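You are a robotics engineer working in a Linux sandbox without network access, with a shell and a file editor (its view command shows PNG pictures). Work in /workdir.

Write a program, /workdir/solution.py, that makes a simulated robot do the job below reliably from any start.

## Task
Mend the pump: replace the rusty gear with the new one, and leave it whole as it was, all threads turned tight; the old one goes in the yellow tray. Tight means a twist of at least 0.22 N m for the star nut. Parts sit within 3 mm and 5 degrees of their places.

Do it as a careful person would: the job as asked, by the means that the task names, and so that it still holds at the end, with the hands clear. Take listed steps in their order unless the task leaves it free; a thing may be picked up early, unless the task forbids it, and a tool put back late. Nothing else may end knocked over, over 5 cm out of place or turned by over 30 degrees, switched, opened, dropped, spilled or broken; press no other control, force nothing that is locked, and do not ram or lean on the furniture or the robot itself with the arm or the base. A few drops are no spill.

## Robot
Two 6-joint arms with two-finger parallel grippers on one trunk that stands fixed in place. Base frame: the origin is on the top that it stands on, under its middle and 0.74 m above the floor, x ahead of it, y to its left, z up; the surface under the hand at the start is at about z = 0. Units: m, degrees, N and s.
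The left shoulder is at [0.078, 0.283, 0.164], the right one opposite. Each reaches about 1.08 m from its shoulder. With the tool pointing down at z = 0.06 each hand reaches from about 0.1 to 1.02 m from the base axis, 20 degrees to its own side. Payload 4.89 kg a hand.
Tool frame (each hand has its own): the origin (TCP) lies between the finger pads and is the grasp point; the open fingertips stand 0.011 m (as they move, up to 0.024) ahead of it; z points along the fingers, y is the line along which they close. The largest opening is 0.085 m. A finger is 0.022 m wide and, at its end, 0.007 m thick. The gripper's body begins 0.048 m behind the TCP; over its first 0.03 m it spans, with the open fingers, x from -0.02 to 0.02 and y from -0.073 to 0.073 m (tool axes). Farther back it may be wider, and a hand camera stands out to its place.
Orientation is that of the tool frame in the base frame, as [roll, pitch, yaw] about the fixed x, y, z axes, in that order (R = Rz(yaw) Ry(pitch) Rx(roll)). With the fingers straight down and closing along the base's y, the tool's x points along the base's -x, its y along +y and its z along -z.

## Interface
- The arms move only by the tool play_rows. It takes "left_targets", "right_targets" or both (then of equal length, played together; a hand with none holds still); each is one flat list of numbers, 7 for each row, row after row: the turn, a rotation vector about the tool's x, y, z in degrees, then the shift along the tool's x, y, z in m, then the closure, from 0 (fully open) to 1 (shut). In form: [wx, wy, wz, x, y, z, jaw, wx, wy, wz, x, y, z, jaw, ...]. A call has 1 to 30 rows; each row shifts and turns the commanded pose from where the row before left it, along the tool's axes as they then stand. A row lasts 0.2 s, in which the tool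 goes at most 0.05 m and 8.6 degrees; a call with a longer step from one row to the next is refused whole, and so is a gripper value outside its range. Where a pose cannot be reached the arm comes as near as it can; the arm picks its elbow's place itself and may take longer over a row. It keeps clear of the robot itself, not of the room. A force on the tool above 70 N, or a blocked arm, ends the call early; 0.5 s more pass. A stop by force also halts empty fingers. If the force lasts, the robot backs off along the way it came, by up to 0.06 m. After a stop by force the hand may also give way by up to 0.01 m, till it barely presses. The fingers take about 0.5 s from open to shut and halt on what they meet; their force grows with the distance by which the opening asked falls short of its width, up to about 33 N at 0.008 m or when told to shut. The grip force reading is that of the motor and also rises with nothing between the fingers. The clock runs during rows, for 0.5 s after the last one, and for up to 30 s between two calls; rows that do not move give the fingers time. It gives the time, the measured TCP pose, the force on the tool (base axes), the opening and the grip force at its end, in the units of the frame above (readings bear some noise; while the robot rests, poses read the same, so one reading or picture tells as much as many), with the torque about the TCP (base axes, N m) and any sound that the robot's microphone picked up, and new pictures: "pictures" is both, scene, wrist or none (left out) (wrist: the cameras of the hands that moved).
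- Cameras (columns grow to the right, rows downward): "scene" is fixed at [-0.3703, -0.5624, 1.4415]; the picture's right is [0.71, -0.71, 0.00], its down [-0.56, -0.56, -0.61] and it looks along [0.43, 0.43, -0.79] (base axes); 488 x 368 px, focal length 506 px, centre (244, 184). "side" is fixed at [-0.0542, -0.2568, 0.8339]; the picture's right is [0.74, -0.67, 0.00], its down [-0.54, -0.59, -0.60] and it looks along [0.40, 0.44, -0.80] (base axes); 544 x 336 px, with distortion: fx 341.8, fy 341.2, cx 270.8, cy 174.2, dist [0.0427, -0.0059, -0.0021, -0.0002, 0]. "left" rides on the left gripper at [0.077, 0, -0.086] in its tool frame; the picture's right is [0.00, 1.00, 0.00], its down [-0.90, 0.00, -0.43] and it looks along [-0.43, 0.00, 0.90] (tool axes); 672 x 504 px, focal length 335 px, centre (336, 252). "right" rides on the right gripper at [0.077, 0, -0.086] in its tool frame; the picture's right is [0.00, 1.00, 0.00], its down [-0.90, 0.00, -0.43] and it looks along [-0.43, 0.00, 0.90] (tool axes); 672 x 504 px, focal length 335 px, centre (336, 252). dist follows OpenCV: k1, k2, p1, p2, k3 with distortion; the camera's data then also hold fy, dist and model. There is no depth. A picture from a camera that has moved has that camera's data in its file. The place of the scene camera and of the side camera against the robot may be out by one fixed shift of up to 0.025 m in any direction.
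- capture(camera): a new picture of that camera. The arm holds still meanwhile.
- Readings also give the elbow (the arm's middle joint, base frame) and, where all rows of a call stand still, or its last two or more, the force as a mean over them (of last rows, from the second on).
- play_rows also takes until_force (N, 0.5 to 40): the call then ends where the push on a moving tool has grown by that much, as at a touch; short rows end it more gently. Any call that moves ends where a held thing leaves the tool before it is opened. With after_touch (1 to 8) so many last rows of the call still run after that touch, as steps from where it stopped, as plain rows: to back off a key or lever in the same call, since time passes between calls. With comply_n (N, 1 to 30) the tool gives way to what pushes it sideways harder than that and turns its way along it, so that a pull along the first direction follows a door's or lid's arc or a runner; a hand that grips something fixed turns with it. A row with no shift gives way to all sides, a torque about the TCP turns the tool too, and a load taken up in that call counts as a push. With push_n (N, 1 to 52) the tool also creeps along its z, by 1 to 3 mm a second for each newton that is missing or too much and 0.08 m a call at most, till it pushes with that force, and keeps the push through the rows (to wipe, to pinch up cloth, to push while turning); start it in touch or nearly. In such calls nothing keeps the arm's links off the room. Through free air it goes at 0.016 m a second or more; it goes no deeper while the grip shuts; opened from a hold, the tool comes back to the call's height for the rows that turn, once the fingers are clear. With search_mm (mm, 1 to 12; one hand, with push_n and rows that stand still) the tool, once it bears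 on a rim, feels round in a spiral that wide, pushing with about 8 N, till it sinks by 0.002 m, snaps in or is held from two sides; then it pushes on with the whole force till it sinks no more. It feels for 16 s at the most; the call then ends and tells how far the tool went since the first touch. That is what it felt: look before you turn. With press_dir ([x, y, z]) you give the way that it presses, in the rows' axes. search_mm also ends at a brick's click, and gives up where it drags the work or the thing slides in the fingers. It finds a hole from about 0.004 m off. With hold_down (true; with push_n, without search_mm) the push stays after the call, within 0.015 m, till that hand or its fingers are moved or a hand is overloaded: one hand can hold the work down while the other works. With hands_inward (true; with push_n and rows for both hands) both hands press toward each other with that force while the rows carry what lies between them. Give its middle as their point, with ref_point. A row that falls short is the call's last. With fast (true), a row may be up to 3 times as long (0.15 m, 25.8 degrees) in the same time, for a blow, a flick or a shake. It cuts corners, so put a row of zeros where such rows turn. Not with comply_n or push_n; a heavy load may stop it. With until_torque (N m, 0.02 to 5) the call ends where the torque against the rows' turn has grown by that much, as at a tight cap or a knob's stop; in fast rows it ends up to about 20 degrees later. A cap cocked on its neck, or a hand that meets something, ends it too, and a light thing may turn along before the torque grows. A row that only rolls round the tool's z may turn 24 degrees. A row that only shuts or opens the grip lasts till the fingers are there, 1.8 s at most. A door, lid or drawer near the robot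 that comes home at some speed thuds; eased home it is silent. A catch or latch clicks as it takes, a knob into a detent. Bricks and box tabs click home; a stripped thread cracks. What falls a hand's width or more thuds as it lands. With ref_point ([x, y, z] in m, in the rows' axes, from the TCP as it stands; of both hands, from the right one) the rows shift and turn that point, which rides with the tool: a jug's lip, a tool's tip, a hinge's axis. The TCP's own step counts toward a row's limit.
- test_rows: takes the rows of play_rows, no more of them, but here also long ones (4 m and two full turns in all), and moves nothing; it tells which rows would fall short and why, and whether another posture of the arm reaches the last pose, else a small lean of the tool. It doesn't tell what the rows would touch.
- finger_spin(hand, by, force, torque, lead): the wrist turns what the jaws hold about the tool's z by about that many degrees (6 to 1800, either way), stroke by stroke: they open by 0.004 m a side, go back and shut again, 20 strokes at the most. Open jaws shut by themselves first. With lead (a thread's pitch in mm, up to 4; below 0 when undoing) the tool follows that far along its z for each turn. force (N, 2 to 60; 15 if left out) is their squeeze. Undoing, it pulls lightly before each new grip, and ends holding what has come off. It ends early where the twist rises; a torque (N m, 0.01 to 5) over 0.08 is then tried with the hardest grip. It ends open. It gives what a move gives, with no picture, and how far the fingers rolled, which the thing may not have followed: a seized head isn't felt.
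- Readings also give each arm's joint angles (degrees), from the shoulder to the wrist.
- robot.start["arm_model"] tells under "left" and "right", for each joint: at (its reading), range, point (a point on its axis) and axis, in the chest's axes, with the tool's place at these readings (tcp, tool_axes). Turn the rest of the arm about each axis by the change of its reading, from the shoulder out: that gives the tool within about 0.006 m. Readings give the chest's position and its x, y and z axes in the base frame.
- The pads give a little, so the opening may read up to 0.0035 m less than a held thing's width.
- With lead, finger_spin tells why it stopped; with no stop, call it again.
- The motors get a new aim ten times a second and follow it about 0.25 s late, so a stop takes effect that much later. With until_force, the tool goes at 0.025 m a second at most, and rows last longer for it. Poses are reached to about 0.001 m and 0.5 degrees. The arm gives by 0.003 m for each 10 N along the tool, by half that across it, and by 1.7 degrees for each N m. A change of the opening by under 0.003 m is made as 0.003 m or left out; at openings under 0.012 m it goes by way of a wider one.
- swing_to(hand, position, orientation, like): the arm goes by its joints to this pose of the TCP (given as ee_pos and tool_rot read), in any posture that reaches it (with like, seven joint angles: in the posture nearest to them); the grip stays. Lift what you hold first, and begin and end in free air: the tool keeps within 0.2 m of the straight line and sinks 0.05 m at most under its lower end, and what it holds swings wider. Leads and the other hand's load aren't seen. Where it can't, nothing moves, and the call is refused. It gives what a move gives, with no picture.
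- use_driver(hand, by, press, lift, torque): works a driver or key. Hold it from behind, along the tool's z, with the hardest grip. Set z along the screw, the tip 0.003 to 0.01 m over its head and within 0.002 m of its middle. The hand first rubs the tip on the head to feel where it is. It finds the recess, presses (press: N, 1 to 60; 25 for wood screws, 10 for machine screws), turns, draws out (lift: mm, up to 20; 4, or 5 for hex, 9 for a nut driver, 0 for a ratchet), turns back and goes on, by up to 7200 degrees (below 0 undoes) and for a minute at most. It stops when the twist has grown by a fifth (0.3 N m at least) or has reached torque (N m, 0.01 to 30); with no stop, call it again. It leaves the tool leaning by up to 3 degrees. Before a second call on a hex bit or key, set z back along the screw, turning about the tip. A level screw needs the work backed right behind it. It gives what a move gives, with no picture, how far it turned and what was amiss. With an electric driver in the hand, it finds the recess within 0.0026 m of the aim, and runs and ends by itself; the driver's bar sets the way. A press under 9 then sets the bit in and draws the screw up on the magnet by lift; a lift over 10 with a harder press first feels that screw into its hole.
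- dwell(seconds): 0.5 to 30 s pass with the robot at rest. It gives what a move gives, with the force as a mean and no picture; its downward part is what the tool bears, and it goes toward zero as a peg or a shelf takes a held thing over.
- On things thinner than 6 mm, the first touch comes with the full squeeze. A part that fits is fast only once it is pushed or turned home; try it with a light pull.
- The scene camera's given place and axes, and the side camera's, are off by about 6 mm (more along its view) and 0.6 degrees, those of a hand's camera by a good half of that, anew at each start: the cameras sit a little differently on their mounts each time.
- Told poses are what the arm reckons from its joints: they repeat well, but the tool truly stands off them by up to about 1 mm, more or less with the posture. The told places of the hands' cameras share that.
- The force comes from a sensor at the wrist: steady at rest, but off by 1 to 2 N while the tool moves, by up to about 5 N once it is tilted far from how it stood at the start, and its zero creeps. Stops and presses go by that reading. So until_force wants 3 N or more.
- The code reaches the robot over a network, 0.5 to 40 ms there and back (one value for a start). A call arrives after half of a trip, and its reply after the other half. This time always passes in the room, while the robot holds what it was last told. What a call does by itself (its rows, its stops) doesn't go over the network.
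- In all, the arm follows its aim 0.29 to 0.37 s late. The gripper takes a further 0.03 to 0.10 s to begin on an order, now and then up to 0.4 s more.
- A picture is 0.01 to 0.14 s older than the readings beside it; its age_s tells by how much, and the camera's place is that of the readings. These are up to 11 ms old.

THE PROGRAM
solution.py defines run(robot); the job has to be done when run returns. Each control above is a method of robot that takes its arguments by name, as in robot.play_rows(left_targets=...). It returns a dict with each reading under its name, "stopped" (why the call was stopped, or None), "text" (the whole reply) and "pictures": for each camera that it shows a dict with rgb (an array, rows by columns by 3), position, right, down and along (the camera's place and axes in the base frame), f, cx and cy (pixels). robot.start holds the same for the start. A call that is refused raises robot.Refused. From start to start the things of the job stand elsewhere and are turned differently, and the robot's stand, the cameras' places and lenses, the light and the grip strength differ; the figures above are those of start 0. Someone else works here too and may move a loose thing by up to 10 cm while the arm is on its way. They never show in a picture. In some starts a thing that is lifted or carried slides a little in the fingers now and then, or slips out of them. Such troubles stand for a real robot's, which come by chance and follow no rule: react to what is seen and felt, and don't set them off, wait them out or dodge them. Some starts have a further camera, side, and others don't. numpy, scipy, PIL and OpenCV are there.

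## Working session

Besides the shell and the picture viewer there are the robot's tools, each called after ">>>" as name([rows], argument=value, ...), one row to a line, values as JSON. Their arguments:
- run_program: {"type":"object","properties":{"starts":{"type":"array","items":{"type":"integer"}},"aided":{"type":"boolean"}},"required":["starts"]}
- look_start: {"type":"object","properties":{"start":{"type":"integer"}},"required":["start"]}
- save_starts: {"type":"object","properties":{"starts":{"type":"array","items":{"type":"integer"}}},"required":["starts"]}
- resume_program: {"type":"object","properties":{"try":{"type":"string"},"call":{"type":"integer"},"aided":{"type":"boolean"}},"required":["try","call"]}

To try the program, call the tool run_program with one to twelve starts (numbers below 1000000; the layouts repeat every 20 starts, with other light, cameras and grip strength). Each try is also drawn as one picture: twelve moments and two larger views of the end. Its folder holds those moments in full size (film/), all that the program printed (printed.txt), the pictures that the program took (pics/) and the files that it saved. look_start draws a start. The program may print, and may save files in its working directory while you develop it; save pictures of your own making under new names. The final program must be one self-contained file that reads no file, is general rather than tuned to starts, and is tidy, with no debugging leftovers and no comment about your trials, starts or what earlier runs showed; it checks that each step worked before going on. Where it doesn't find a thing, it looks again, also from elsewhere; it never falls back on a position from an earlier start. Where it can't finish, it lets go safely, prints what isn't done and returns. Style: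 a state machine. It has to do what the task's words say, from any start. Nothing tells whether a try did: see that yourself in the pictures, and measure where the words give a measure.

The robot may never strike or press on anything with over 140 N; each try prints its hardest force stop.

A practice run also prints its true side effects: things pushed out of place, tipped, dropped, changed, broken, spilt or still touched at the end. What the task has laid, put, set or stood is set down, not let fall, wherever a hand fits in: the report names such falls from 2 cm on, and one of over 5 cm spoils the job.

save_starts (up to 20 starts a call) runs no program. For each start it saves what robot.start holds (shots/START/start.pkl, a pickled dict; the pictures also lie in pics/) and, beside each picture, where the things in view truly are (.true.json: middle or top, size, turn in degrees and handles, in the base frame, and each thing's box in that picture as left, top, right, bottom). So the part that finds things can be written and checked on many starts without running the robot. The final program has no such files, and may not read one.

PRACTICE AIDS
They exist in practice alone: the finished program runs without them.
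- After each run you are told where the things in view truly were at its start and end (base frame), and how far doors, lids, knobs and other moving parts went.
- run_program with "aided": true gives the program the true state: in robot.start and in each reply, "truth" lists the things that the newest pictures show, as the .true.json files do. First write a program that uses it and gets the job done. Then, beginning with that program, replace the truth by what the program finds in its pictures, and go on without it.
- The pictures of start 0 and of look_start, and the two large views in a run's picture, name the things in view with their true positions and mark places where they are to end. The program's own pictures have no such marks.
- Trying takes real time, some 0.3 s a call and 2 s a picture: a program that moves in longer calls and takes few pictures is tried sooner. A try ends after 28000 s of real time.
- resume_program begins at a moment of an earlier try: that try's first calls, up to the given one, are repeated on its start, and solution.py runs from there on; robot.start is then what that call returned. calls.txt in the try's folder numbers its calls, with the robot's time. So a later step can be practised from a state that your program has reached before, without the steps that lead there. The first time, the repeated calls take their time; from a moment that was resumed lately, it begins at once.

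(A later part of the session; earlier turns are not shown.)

```bash
cd /workdir; ls; wc -l src/*.py; cat build.sh; tail -150 runs/021_start24/log.txt
```

```text
__pycache__
build.sh
dev
pics
runs
shots
solution.py
src
start0
v
   92 src/a_head.py
  178 src/b_parts.py
  334 src/c_vision.py
   48 src/d_room.py
  160 src/e_arm.py
  142 src/f_plan.py
  636 src/g_job.py
 1590 total
#!/bin/bash
# build.sh [dev] [extra files]
cd /workdir
if [ "$1" = dev ]; then shift; cat src/[a-y]_*.py dev/z_dev.py "$@" > solution.py; else cat src/[a-y]_*.py > solution.py; fi
python3 -m py_compile solution.py && wc -l solution.py
  look 16 [270.3 -19.8 170.5  90.    0.1] w 84.4
    play 15  [269.9 -19.9 200.  179.9   0.2] e [-0.4  0.1  0. ] F [ 0.   0.1 -0.1] Mz 0.00 w 84.4  
  look 17 [269.9 -19.9 200.  179.9   0.2] w 84.4
    tumbled 22s 0.82 [270. -20.  -0.  33.   1.] | 0.56 [264. -12.   2.  33.  28.] | 0.42 [260. -23.  20.  93.  43.] | 0.42 [260. -23.  20.  93.  43.]
    sight_tumbled front star nut True False [ 270.   -20.1   -0.5 -146.7    0. ] mid [270.  -20.1  10.5] true [0.27, -0.02, 0.011] -147.0 0
== reach ('fit', 'front star nut')  clock 309 real 224 cpu 76 call 69
    play 16  [270.2 -20.2  84.   93.4   0.2] e [ 0.1 -0.1  0.7] F [-0.6  0.5  0.2] Mz 0.00 w 59.3  
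== grasp ('fit', 'front star nut')  clock 336 real 240 cpu 76 call 71
  look 18 [270.2 -20.2  84.   93.4   0.2] w 59.3
    shows_at front star nut True [ 270.   -20.2   -0.4 -146.7    0. ] 0.85 true [0.27, -0.02, 0.011] -147.0 0
    play 2  [270.5 -20.1  78.2  93.4   0.1] e [ 0.4  0.1 -0. ] F [-0.3 -0.5  0.3] Mz 0.01 w 59.3  
    play 12 {'until_force': 5} [270.4 -20.4  34.5  93.4   0.2] e [ 0.3 -0.2  0.1] F [-0.1 -0.2  0.6] Mz 0.02 w 59.3  
  look 19 [270.4 -20.4  34.5  93.4   0.2] w 59.3
    shows_at front star nut True [ 270.1  -20.5   -0.5 -146.5    0. ] 0.87 true [0.27, -0.02, 0.011] -147.0 0
    play 1  [270.2 -20.2  34.6  93.4   0.2] e [ 0.1 -0.   0.2] F [-0.7 -0.1  3.3] Mz 0.02 w 35.5  
  look 20 [270.2 -20.2  34.6  93.4   0.2] w 35.5
    shows_at front star nut True [ 270.3  -20.1   -0.5 -146.7    0. ] 0.77 true [0.27, -0.02, 0.011] -147.0 0
== lift ('fit', 'front star nut')  clock 342 real 249 cpu 77 call 77
DONE after setbacks 1 held [ -0.1  -0.  -35.1 119.9   0.2]
    play 13  [279.7 -48.3  99.   86.   44.6] e [-0.   0.1 -0.4] F [-1.7 -0.7  0. ] Mz 0.19 w 35.5  
    play 3  [264.6  -5.6  99.5  86.   45.1] e [-0.4  0.3 -0.3] F [-2.  -0.8  0.5] Mz 0.20 w 41.6  
DROP 4 0.06472987873743191 0.015
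== recover ('fit', 'front star nut')  clock 347 real 255 cpu 77 call 80
    play 2  [264.9  -5.9 138.1  85.9  45. ] e [-0.1 -0.  -0.1] F [-1.9 -0.7  0.4] Mz 0.18 w 41.6  
    play 1  [264.9  -5.9 138.   85.9  45. ] e [-0.1 -0.  -0.2] F [-1.9 -0.7  0.2] Mz 0.17 w 84.4  
== find ('fit', 'front star nut')  clock 349 real 256 cpu 77 call 82
    play 9  [263.2 -30.3 170.9  89.9   0.4] e [0.3 0.1 0.6] F [-0.4  0.3 -0.3] Mz 0.00 w 84.4  
  look 21 [263.2 -30.3 170.9  89.9   0.4] w 84.4
    play 15  [262.7 -30.6 199.4 179.9   0.1] e [-0.1 -0.1 -0.5] F [ 0.   0.1 -0.4] Mz 0.00 w 84.4  
  look 22 [262.7 -30.6 199.4 179.9   0.1] w 84.4
    tumbled 23s 0.75 [287. -34.   9. 126.  53.] | 0.40 [303. -20.   5. -60.  41.] | 0.36 [297. -28.   3.   4.   8.] | 0.34 [311. -19.  14. -56.  87.]
    sight_tumbled front star nut True True [ 286.9  -33.5    8.7 -173.9   52.5] mid [294.  -28.4  15.4] true [0.293, -0.028, 0.015] -7.0 51
== reach ('fit', 'front star nut')  clock 355 real 288 cpu 100 call 88
    play 10  [ 301.8  -22.5   89.3 -143.9    0.1] e [-0.3  0.  -0.1] F [-0.1 -0.2 -0.2] Mz 0.01 w 59.3  
== grasp ('fit', 'front star nut')  clock 381 real 305 cpu 100 call 90
  look 23 [ 301.8  -22.5   89.3 -143.9    0.1] w 59.3
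    shows_at front star nut True [ 286.8  -32.9    8.7 -173.9   52.5] 0.87 true [0.293, -0.028, 0.015] -7.0 51
    play 2  [ 301.9  -21.9   83.8 -143.9    0.1] e [-0.1  0.  -0.4] F [-0.1  0.1  0.2] Mz 0.00 w 59.3  
    play 12 {'until_force': 5} [ 302.   -22.    43.8 -143.9    0.1] e [-0. -0.  0.] F [-0.1  0.   1. ] Mz 0.00 w 59.7 row 12 (right hand): the force on the tool changed by as much as 
!!  Setback the fingers met something over the front star nut [302.  -22.   43.8 126.1 179.9]
== recover ('fit', 'front star nut')  clock 386 real 310 cpu 100 call 93
    play 3  [ 302.1  -21.8  133.3 -143.9    0.1] e [ 0.1  0.1 -0.3] F [-0.2  0.  -0.4] Mz -0.01 w 59.3  
    play 1  [ 302.2  -21.8  133.3 -143.9    0.1] e [ 0.2  0.1 -0.3] F [-0.4 -0.1 -0.4] Mz -0.02 w 84.4  
== find ('fit', 'front star nut')  clock 388 real 313 cpu 100 call 95
    play 19  [286.5 -32.9 169.6  89.9   0.2] e [-0.2  0.  -0.3] F [-0.2 -0.2  0.1] Mz -0.01 w 84.4  
  look 24 [286.5 -32.9 169.6  89.9   0.2] w 84.4
    play 15  [286.3 -33.  199.5 179.9   0.2] e [-0.4 -0.1 -0.4] F [ 0.3 -0.3  0. ] Mz 0.00 w 84.4  
  look 25 [286.3 -33.  199.5 179.9   0.2] w 84.4
    tumbled 19s 0.76 [287. -33.   7. 126.  52.] | 0.34 [290. -35.  24. 128.  56.] | 0.34 [301. -11.   2.  -1.  37.] | 0.27 [285. -36.  20. 124.  88.]
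    sight_tumbled front star nut True True [ 286.6  -33.2    7.5 -174.    52.3] mid [293.6 -28.1  14.2] true [0.293, -0.028, 0.015] -7.0 51
== reach ('fit', 'front star nut')  clock 396 real 343 cpu 119 call 101
    play 10  [ 301.5  -21.8   88.5 -143.9    0.1] e [-0.2  0.3  0.2] F [0.5 0.2 0.3] Mz 0.00 w 59.3  
== grasp ('fit', 'front star nut')  clock 418 real 361 cpu 120 call 103
  look 26 [ 301.5  -21.8   88.5 -143.9    0.1] w 59.3
    shows_at front star nut True [ 286.4  -33.3    7.5 -174.    52.3] 0.87 true [0.293, -0.028, 0.015] -7.0 51
    play 2  [ 301.2  -21.8   83.1 -143.9    0.1] e [-0.3  0.4 -0.1] F [0.3 0.1 0. ] Mz 0.01 w 59.3  
    play 12 {'until_force': 5} [ 301.3  -22.5   43.8 -143.9    0.1] e [-0.2 -0.2  0. ] F [0.2 0.  1.2] Mz 0.00 w 59.7 row 12 (right hand): the force on the tool changed by as much as 
!!  Setback the fingers met something over the front star nut [301.3 -22.5  43.8 126.1 179.9]
== recover ('fit', 'front star nut')  clock 423 real 368 cpu 120 call 106
    play 3  [ 301.8  -22.7  133.4 -143.9    0.1] e [ 0.2 -0.3 -0.2] F [ 0.5  0.2 -0.2] Mz -0.01 w 59.7  
    play 1  [ 301.8  -22.7  133.3 -143.9    0.1] e [ 0.2 -0.3 -0.3] F [ 0.4 -0.2 -0.2] Mz -0.02 w 84.4  
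== find ('fit', 'front star nut')  clock 425 real 370 cpu 120 call 108
    play 19  [286.8 -33.3 169.4  90.1   0.1] e [ 0.3 -0.  -0.5] F [0.  0.3 0. ] Mz 0.00 w 84.4  
  look 27 [286.8 -33.3 169.4  90.1   0.1] w 84.4
    play 15  [ 286.4  -33.2  199.5 -179.8    0.1] e [-0.   0.1 -0.4] F [0.  0.3 0.3] Mz -0.01 w 84.4  
  look 28 [ 286.4  -33.2  199.5 -179.8    0.1] w 84.4
    tumbled 19s 0.78 [287. -33.   7. 126.  52.] | 0.34 [ 262.  107.   79. -118.   52.] | 0.29 [290. -35.  25. 128.  56.] | 0.28 [285. -36.  20. 125.  89.]
    sight_tumbled front star nut True True [ 286.6  -33.2    7.4 -174.4   52.1] mid [293.6 -28.1  14.2] true [0.293, -0.028, 0.015] -7.0 51
== reach ('fit', 'front star nut')  clock 433 real 400 cpu 139 call 114
    play 10  [ 301.5  -22.2   88.2 -144.3    0.2] e [-0.1  0.1 -0.1] F [ 0.   0.1 -0.3] Mz 0.01 w 59.7  
== grasp ('fit', 'front star nut')  clock 456 real 419 cpu 139 call 116
  look 29 [ 301.5  -22.2   88.2 -144.3    0.2] w 59.7
    shows_at front star nut True [ 286.5  -33.3    7.5 -173.9   52.1] 0.86 true [0.293, -0.028, 0.015] -7.0 51
    play 2  [ 301.5  -22.4   83.3 -143.8    0.2] e [ 0.  -0.1  0. ] F [ 0.   0.3 -0.1] Mz 0.01 w 59.7  
    play 12 {'until_force': 5} [ 301.7  -22.1   43.6 -143.8    0.3] e [0.2 0.1 0. ] F [-0.3  0.3  1.6] Mz 0.02 w 59.7 row 12 (right hand): the force on the tool changed by as much as 
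!!  Setback the fingers met something over the front star nut [301.7 -22.1  43.6 -53.8 179.7]
== recover ('fit', 'front star nut')  clock 460 real 425 cpu 139 call 119
    play 4  [ 301.4  -22.6  134.  -143.8    0.2] e [-0.  -0.3  0.3] F [-0.3 -0.4 -0.4] Mz -0.01 w 59.7  
    play 1  [ 301.4  -22.5  133.9 -143.8    0.2] e [-0.  -0.2  0.2] F [ 0.  -0.5 -0.4] Mz -0.01 w 84.4  
== find ('fit', 'front star nut')  clock 462 real 427 cpu 139 call 121
    play 19  [286.5 -33.4 169.6  90.    0.2] e [ 0.  -0.1 -0.3] F [ 0.5  0.5 -0.1] Mz 0.00 w 84.4  
  look 30 [286.5 -33.4 169.6  90.    0.2] w 84.4
    play 15  [286.5 -33.6 199.9 179.9   0.2] e [-0.  -0.3 -0.1] F [-0.1 -0.2 -0.5] Mz -0.01 w 84.4  
  look 31 [286.5 -33.6 199.9 179.9   0.2] w 84.4
    tumbled 18s 0.76 [287. -33.   8. 126.  52.] | 0.33 [290. -35.  25. 128.  57.] | 0.29 [301. -20.  20.   9.  42.] | 0.27 [ 259.  112.   85. -107.   49.]
    sight_tumbled front star nut True True [ 286.8  -33.2    8.  -174.2   52.1] mid [293.7 -28.1  14.8] true [0.293, -0.028, 0.015] -7.0 51
== reach ('fit', 'front star nut')  clock 471 real 457 cpu 158 call 127
    play 10  [ 301.7  -22.6   89.6 -143.8    0. ] e [-0.  -0.3  0.6] F [ 0.3 -0.4  0. ] Mz 0.01 w 59.7  
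== grasp ('fit', 'front star nut')  clock 492 real 476 cpu 158 call 129
  look 32 [ 301.7  -22.6   89.6 -143.8    0. ] w 59.7
    shows_at front star nut True [ 286.7  -33.2    8.1 -173.9   52.1] 0.86 true [0.293, -0.028, 0.015] -7.0 51
    play 2  [ 300.7  -22.7   84.3 -143.8    0. ] e [-0.8 -0.5  0.4] F [ 0.6 -0.7 -0.1] Mz 0.00 w 59.7  
    play 12 {'until_force': 5} [ 301.6  -22.3   43.9 -143.8    0.1] e [ 0.  -0.2 -0. ] F [0.  0.1 1. ] Mz 0.00 w 59.7 row 12 (right hand): the force on the tool changed by as much as 
!!  Setback the fingers met something over the front star nut [301.6 -22.3  43.9  36.2 179.9]
== recover ('fit', 'front star nut')  clock 496 real 482 cpu 158 call 132
    play 3  [ 301.4  -22.7  133.2 -143.8    0.1] e [-0.1 -0.5 -0.4] F [ 0.2  0.2 -0.1] Mz -0.01 w 59.7  
    play 1  [ 301.4  -22.7  133.1 -143.8    0. ] e [-0.1 -0.5 -0.5] F [ 0.3  0.2 -0.2] Mz -0.01 w 84.4  
== find ('fit', 'front star nut')  clock 499 real 484 cpu 158 call 134
    play 19  [286.3 -33.4 169.1  90.3   0.2] e [-0.3 -0.2 -0.8] F [-0.3  0.  -0.5] Mz -0.01 w 84.4  
  look 33 [286.3 -33.4 169.1  90.3   0.2] w 84.4
    play 15  [286.3 -33.3 199.7 179.9   0.2] e [-0.3 -0.1 -0.3] F [-0.2  0.1  0. ] Mz 0.00 w 84.4  
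  look 34 [286.3 -33.3 199.7 179.9   0.2] w 84.4
    tumbled 20s 0.76 [287. -33.   7. 126.  52.] | 0.30 [291. -35.  25. 128.  57.] | 0.26 [310. -23.  20. -53.  42.] | 0.23 [ 306.  -50.   29. -179.   80.]
    sight_tumbled front star nut True True [ 286.6  -33.     6.7 -174.1   52. ] mid [293.5 -27.9  13.4] true [0.293, -0.028, 0.015] -7.0 51
== reach ('fit', 'front star nut')  clock 507 real 516 cpu 178 call 140
    play 10  [ 301.   -22.3   87.4 -143.8    0.1] e [-0.4 -0.2 -0.1] F [ 0.1 -0.4 -0.3] Mz 0.01 w 59.7  
== grasp ('fit', 'front star nut')  clock 530 real 536 cpu 179 call 142
  look 35 [ 301.   -22.3   87.4 -143.8    0.1] w 59.7
    shows_at front star nut True [ 286.1  -33.7    6.8 -173.8   52. ] 0.82 true [0.293, -0.028, 0.015] -7.0 51
    play 2  [ 301.   -23.2   82.3 -143.8    0.1] e [-0.  -0.5 -0.3] F [-0.4 -0.1  0. ] Mz 0.02 w 59.7  
    play 12 {'until_force': 5} [ 301.   -22.9   43.8 -143.8    0. ] e [-0.  -0.2 -0. ] F [0.  1.  1.7] Mz 0.02 w 59.7 row 12 (right hand): the force on the tool changed by as much as 
!!  Setback the fingers met something over the front star nut [301.  -22.9  43.8   0.  180. ]
== recover ('fit', 'front star nut')  clock 534 real 542 cpu 179 call 145
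    play 3  [ 301.2  -22.8  133.5 -143.9    0.1] e [ 0.2 -0.1 -0.1] F [-0.4 -0.4 -0.6] Mz 0.00 w 59.7  
    play 1  [ 301.2  -22.8  133.5 -143.9    0.1] e [ 0.2 -0.1 -0.1] F [-0.4 -0.2 -0.2] Mz 0.01 w 84.4  
== find ('fit', 'front star nut')  clock 536 real 544 cpu 179 call 147
    play 19  [286.  -33.9 169.6  90.2   0.1] e [-0.1 -0.2 -0.3] F [ 0.5 -0.2 -0.2] Mz 0.01 w 84.4  
  look 36 [286.  -33.9 169.6  90.2   0.1] w 84.4
    play 15  [ 286.   -33.9  199.3 -179.9    0.2] e [-0.1 -0.2 -0.6] F [-0.2  0.4 -0.2] Mz 0.00 w 84.4  
  look 37 [ 286.   -33.9  199.3 -179.9    0.2] w 84.4
    tumbled 17s 0.75 [287. -33.   8. 126.  52.] | 0.29 [291. -36.  25. 128.  56.] | 0.25 [310. -22.  22. -54.  43.] | 0.23 [ 265.   95.   99. -112.   52.]
    sight_tumbled front star nut True True [ 286.9  -33.3    8.1 -174.2   52.2] mid [293.9 -28.1  14.8] true [0.293, -0.028, 0.015] -7.0 51
== reach ('fit', 'front star nut')  clock 545 real 573 cpu 196 call 153
    play 10  [ 301.3  -22.5   89.1 -144.     0.1] e [-0.5 -0.2  0.2] F [-0.1 -0.4 -0.1] Mz 0.01 w 59.7  
== grasp ('fit', 'front star nut')  clock 565 real 591 cpu 196 call 155
  look 38 [ 301.3  -22.5   89.1 -144.     0.1] w 59.7
    shows_at front star nut True [ 286.9  -33.2    8.  -173.8   52.2] 0.86 true [0.293, -0.028, 0.015] -7.0 51
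    play 2  [ 301.2  -22.2   83.8 -143.5    0.1] e [-0.5 -0.1 -0. ] F [ 0.1 -0.3 -0.3] Mz 0.01 w 59.7  
    play 12 {'until_force': 5} [ 301.7  -22.4   43.8 -143.5    0.1] e [-0.1 -0.2 -0. ] F [0.  0.5 0.9] Mz 0.01 w 59.7 row 12 (right hand): the force on the tool changed by as much as 
!!  Setback the fingers met something over the front star nut [ 301.7  -22.4   43.8 -143.5  179.9]
== recover ('fit', 'front star nut')  clock 570 real 598 cpu 197 call 158
    play 3  [ 301.7  -22.8  133.6 -143.5    0.1] e [-0.1 -0.5 -0. ] F [-0.1  0.5  0.1] Mz -0.02 w 59.7  
    play 1  [ 301.7  -22.8  133.5 -143.5    0.1] e [-0.1 -0.5 -0.1] F [0.1 0.2 0. ] Mz -0.01 w 84.4  
== find ('fit', 'front star nut')  clock 572 real 600 cpu 197 call 160
    play 19  [286.5 -33.2 169.9  90.2   0.2] e [-0.3  0.  -0.1] F [-0.2 -0.2 -0.9] Mz 0.02 w 84.4  
  look 39 [286.5 -33.2 169.9  90.2   0.2] w 84.4
    play 15  [286.2 -33.3 199.4 180.    0.1] e [-0.5 -0.1 -0.5] F [ 0.  -0.2 -0.7] Mz 0.00 w 84.4  
  look 40 [286.2 -33.3 199.4 180.    0.1] w 84.4
    tumbled 17s 0.75 [287. -33.   8. 125.  52.] | 0.37 [298. -27.   5.   0.   1.] | 0.35 [290. -35.  24. 129.  57.] | 0.33 [307. -20.  21. -59.  41.]
    sight_tumbled front star nut True True [ 286.6  -33.4    8.5 -174.7   52.1] mid [293.6 -28.3  15.2] true [0.293, -0.028, 0.015] -7.0 51
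== reach ('fit', 'front star nut')  clock 580 real 628 cpu 213 call 166
    play 10  [ 301.7  -22.6   89.4 -144.4    0.2] e [ 0.1 -0.1  0.1] F [ 0.2 -0.1 -0.4] Mz 0.01 w 59.7  
== grasp ('fit', 'front star nut')  clock 600 real 646 cpu 214 call 168
  look 41 [ 301.7  -22.6   89.4 -144.4    0.2] w 59.7
    shows_at front star nut True [ 287.   -33.4    8.5 -173.8   52.1] 0.88 true [0.293, -0.028, 0.015] -7.0 51
    play 2  [ 301.9  -22.5   83.5 -143.2    0.2] e [ 0.1 -0.2 -0.7] F [ 0.1 -0.2 -0.7] Mz 0.01 w 59.7  
    play 12 {'until_force': 5} [ 302.1  -22.4   43.5 -143.3    0.2] e [ 0.3 -0.2 -0. ] F [-0.2  0.8  1.1] Mz 0.01 w 59.7 row 12 (right hand): the force on the tool changed by as much as 
!!  Setback the fingers met something over the front star nut [302.1 -22.4  43.5 -90.2 179.8]
GAVE UP
END real 652 cpu 214 clock 604
```

```bash
cd /workdir; cat src/a_head.py src/b_parts.py
```

```text
"""Mend the gear pump with the right hand and its camera.

The pump is stripped (star nuts, cover, bearing plate), the rusty gear goes into the tray, the new
gear takes its place, and the pump is closed again and tightened.  Every part is found by fitting
its edges to the hand camera's pictures; every contact is made under a force guard.

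Lengths are metres and angles degrees, except in the drawings of the parts, which are in mm.
Poses are 4 x 4 matrices in the base frame.
"""
import itertools
import math
import re
from functools import cached_property

import cv2
import numpy as np
from scipy import ndimage
from scipy.spatial.transform import Rotation

MM = 0.001


# ---------------------------------------------------------------------------------------- poses

def frame(rotation=np.eye(3), position=(0, 0, 0)):
    pose = np.eye(4)
    pose[:3, :3], pose[:3, 3] = rotation, position
    return pose


def turn(axis, angle):
    return frame(Rotation.from_euler(axis, angle, degrees=True).as_matrix())


def shift(x=0.0, y=0.0, z=0.0):
    return frame(position=(x, y, z))


def level(x, y, z, yaw):
    return shift(x, y, z) @ turn('z', yaw)


def nudge(step):
    """The pose that shifts by step[:3] and turns by the rotation vector step[3:6]."""
    return frame(Rotation.from_rotvec(step[3:6], degrees=True).as_matrix(), step[:3])


def invert(pose):
    return frame(pose[:3, :3].T, -pose[:3, :3].T @ pose[:3, 3])


def apply(pose, points):
    return points @ pose[:3, :3].T + pose[:3, 3]


def rotation_vector(rotation):
    return Rotation.from_matrix(rotation).as_rotvec(degrees=True)


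def wrap(angle, period=360.0):
    return (angle + period / 2) % period - period / 2


def yaw_of(pose):
    return math.degrees(math.atan2(pose[1, 0] - pose[0, 1], pose[0, 0] + pose[1, 1]))


def tilt_of(pose):
    return math.degrees(math.acos(np.clip(pose[2, 2], -1, 1)))


def pitch_of(held):
    """The tilt that the hand has when the part in it stands upright."""
    return math.degrees(math.atan2(held[0, 2], -held[2, 2]))


def apart(a, b):
    """Distance between two poses as seen from above."""
    return float(np.linalg.norm(a[:2, 3] - b[:2, 3]))


def angle_between(a, b):
    return float(np.linalg.norm(rotation_vector(a[:3, :3] @ b[:3, :3].T)))


DOWN = turn('y', 180)


def hand_pose(x, y, z, yaw, tilt=0.0):
    """Fingers down; a tilt of CAMERA_TILT makes the camera look straight down instead."""
    return level(x, y, z, yaw) @ DOWN @ turn('y', tilt)


# ---------------------------------------------------------------------------------------- parts

def circle(radius, x=0.0, y=0.0, corners=48, phase=0.0):
    angle = np.linspace(0, 2 * np.pi, corners, endpoint=False) + math.radians(phase)
    return np.stack([x + radius * np.cos(angle), y + radius * np.sin(angle)], 1)


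def oblong(length, width, radius):
    arcs = []
    for quarter, (x, y) in enumerate([(1, 1), (-1, 1), (-1, -1), (1, -1)]):
        arc = np.roll(circle(radius, x * (length / 2 - radius), y * (width / 2 - radius)), -12 * quarter, 0)
        arcs.append(arc[:13])
    return np.vstack(arcs)


def star():
    ring = circle(1.0, corners=96)
    return ring * (17.88 + 2.5 * np.cos(6 * np.arctan2(ring[:, 1], ring[:, 0])))[:, None]


def teeth():
    flank = [(13.9, 2.65), (18.0, 1.9), (20.3, 0.75)]
    tooth = np.array([(r, -half, 0) for r, half in flank] + [(r, half, 0) for r, half in flank[::-1]])
    return np.vstack([apply(turn('z', 15 + 30 * k), tooth)[:, :2] for k in range(12)])


class Prism:
    """A counter-clockwise outline drawn up from z0 to z1; `edges` names the rims that show well."""
    CELL = 0.5

    def __init__(self, outline, z0, z1, edges='top foot', hole=False):
        self.outline, self.z0, self.z1 = np.array(outline, float), z0, z1
        self.edges, self.hole = edges, hole

    @cached_property
    def _field(self):
        corner = self.outline.min(0) - 4
        size = np.ceil((self.outline.max(0) + 4 - corner) / self.CELL).astype(int)
        inside = np.zeros(size[::-1], np.uint8)
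        cv2.fillPoly(inside, [np.round((self.outline - corner) / self.CELL * 16).astype(np.int32)], 1, shift=4)
        field = ndimage.distance_transform_edt(1 - inside) - ndimage.distance_transform_edt(inside)
        return corner, size, field * self.CELL

    def distance(self, points):
        """Signed distance of points from the prism, in mm."""
        corner, size, field = self._field
        cell = (points[:, :2] - corner) / self.CELL
        index = np.clip(np.round(cell), 0, size - 1).astype(int)
        side = field[index[:, 1], index[:, 0]] + np.linalg.norm(cell - index, axis=1) * self.CELL
        cap = np.maximum(self.z0 - points[:, 2], points[:, 2] - self.z1)
        outside = np.hypot(np.maximum(side, 0), np.maximum(cap, 0))
        return outside + np.minimum(np.maximum(side, cap), 0)

    def rim(self, z, spacing):
        """Points along the outline at a height, and the directions in which it runs there."""
        loop = np.vstack([self.outline, self.outline[:1]])
        run = np.r_[0, np.cumsum(np.linalg.norm(np.diff(loop, axis=0), axis=1))]
        at = np.linspace(0, run[-1], max(16, int(run[-1] / spacing)), endpoint=False)

        def along(s):
            s = s % run[-1]
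            return np.stack([np.interp(s, run, loop[:, 0]), np.interp(s, run, loop[:, 1]), z + 0 * s], 1)

        way = along(at + 0.4) - along(at - 0.4)
        return along(at), way / np.linalg.norm(way, axis=1, keepdims=True)


class Shape:
    """A rigid part: its solid, its edges, and spots (x, y, z, colour) that tell it from others.

    The spots are listed by the part's tilt; `tumbles` are the ways in which it may lie after a fall.
    """

    def __init__(self, prisms, spots=None, tumbles=(), period=360, spacing=2.5):
        self.prisms, self.tumbles, self.period = prisms, [np.eye(4), *tumbles], period
        self.spots = {tilt: [(np.array(spot[:3]) * MM, spot[3]) for spot in listed]
                      for tilt, listed in (spots or {0: []}).items()}
        points, ways, caps, walls, skin = [], [], [], [], []
        for prism in prisms:
            for name, z, up in (('top', prism.z1, 1), ('foot', prism.z0, -1)):
                rim, way = prism.rim(z, spacing)
                skin.append(prism.rim(z, 8.0)[0])
                if name in prism.edges:
                    points.append(rim)
                    ways.append(way)
                    caps.append(np.tile([0, 0, up], (len(rim), 1)))
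                    walls.append(np.cross(way, [0, 0, -1 if prism.hole else 1]))
        self.points, self.ways = np.vstack(points) * MM, np.vstack(ways)
        self.caps, self.walls = np.vstack(caps), np.vstack(walls)
        self.skin = np.vstack(skin) * MM
        self.height = self.skin[:, 2].max()
        self.radius = np.linalg.norm(self.skin[:, :2], axis=1).max()

    def spots_at(self, pose):
        return self.spots[min(self.spots, key=lambda tilt: abs(tilt - tilt_of(pose)))]

    def lowest(self, pose):
        return float(apply(pose, self.skin)[:, 2].min())

    def lay(self, pose, z):
        """A pose raised or lowered until the part's lowest point is at a height."""
        return shift(z=z - self.lowest(pose)) @ pose

    def distance(self, points):
        """Signed distance of points, given in the part's frame, from its solid."""
        points = points / MM
        nearest = np.full(len(points), np.inf)
        for prism in self.prisms:
            distance = prism.distance(points)
            nearest = np.maximum(nearest, -distance) if prism.hole else np.minimum(nearest, distance)
        return nearest * MM

    def visible(self, eye):
        """Which edge points show from a place given in the part's frame."""
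        sight = eye - self.points
        sight /= np.linalg.norm(sight, axis=1, keepdims=True)
        facing = np.maximum((sight * self.caps).sum(1), (sight * self.walls).sum(1) - 0.1) > 0.05
        steps = np.r_[1.5, 3:20:2, 22:110:4] * MM
        rays = self.points[facing, None] + sight[facing, None] * steps[:, None]
        facing[facing] = self.distance(rays.reshape(-1, 3)).reshape(-1, len(steps)).min(1) > -0.45 * MM
        return facing


STUD, AXLE = 51, 18
ARROW = [(-1, -2.5), (13.3, -2.5), (13.3, -7.8), (25, 0), (13.3, 7.8), (13.3, 2.5), (-1, 2.5)]


def ring_of_spots(radius, z, colour, count=6):
    return [(x, y, z, colour) for x, y in circle(radius, corners=count)]


def gear_shape(colour):
    return Shape([Prism(teeth(), 0.4, 19.6), Prism(circle(9), 0, 38.5, ''), Prism(circle(7.55), 38.5, 40, 'top')],
                 {0: [(0, 0, 40, colour)] + ring_of_spots(12, 20, colour),
                  90: [(0, 0, z, colour) for z in (30, 35)] + ring_of_spots(10, 10, colour)},
                 [turn('x', tilt) for tilt in (90, 119, 180)], period=30, spacing=1.3)


LEANING = [turn(axis, side * tilt) for axis, tilt in (('y', 12), ('y', 28), ('x', 20), ('x', 45)) for side in (1, -1)]
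NUT = Shape([Prism(circle(10.6), 0, 9, 'foot'), Prism(star(), 9, 22),
             Prism(circle(4.5), 1, 22, 'top', True), Prism(circle(4.1), 0, 9, 'foot', True)],
            {0: [(0, 0, 22, 'any')] + ring_of_spots(9, 22, 'dark'),
             100: [(0, 0, 15, 'any')] + ring_of_spots(15, 16, 'dark'),
             180: [(0, 0, 0, 'any')] + ring_of_spots(7.5, 0, 'yellow')},
            [turn('x', tilt) for tilt in (51, 90, 180)], period=60, spacing=1.5)
PLATE = Shape([Prism(oblong(130, 58, 16), 0, 10)]
              + [Prism(circle(r, x), -1, 10, 'top', True)
                 for r, x in ((4.75, STUD), (4.75, -STUD), (9.7, AXLE), (9.7, -AXLE))],
              {0: [(0, 0, 10, 'yellow')] + [(x, y, 10, 'yellow') for x in (-48, 0, 48) for y in (-19, 19)]},
              LEANING[::2], period=180)
COVER = Shape([Prism(oblong(130, 58, 16), 0, 18), Prism(ARROW, 17, 18, 'top')]
              + [Prism(circle(r, x), -1, 18, 'top', True) for r, x in ((4.9, STUD), (4.9, -STUD), (6.9, -AXLE))],
              {0: [(15, 0, 18, 'red'), (6, 0, 18, 'red')]
               + [(x, y, 18, 'grey') for x in (-26, 0, 26) for y in (-19, 19)]}, LEANING)
NEW_GEAR, OLD_GEAR = gear_shape('grey'), gear_shape('rust')
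TRAY = Shape([Prism(oblong(160, 120, 8), 0, 25), Prism(oblong(154, 114, 5), 4, 26, '', True)],
             {0: [(x, y, 4, 'yellow') for x in (-58, 0, 58) for y in (-38, 38)]}, period=180, spacing=4)

HOUSING = [Prism(oblong(170, 80, 3), 0, 12, ''), Prism(oblong(124, 52, 14), 12, 50, ''),
           *[Prism(circle(7.1, x, y, 6, 30), 12, 17.4, 'top') for x in (74, -74) for y in (28, -28)],
           *[Prism(oblong(12, 24, 1) + (0, y), 24, 36, '') for y in (37, -37)]]
OPEN_PUMP = Shape([*HOUSING, *[Prism(circle(21.4, x), 30, 50, 'top', True) for x in (AXLE, -AXLE)],
                   *[Prism(circle(4, x), 50, 86, '') for x in (STUD, -STUD)],
                   *[Prism(circle(3, x), 86, 87, 'top') for x in (STUD, -STUD)],
                   Prism(circle(3.5, AXLE), 30, 45, 'top'), Prism(circle(17, -AXLE), 30, 50, ''),
                   Prism(circle(9, -AXLE), 50, 70, ''), Prism(circle(6, -AXLE), 70, 95, ''),
                   Prism(circle(4.75, -AXLE), 95, 96, 'top')], spacing=2)
DRIVE_GEAR = Shape([Prism(teeth(), 0, 19.6, 'top'), Prism(circle(9), 20, 40, ''), Prism(circle(6), 40, 66, '')],
                   period=30, spacing=1.3)
WHOLE_PUMP = Shape([*HOUSING, Prism(oblong(130, 58, 16), 50, 78, 'top'), Prism(ARROW, 77, 78, 'top'),
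                    Prism(circle(6, -AXLE), 78, 96, ''),
                    *[Prism(circle(21, x), 84, 100, '') for x in (STUD, -STUD)],
                    *[Prism(circle(4.45, x), 90, 100, 'top', True) for x in (STUD, -STUD)]],
                   {0: [(15, 0, 78, 'red'), (6, 0, 78, 'red')]
                    + [(x, y, 78, 'grey') for x in (-12, 12) for y in (-20, 20)]
                    + [(x, y, 100, 'dark') for x in (STUD, -STUD) for y in (-11, 11)]}, spacing=2)
```

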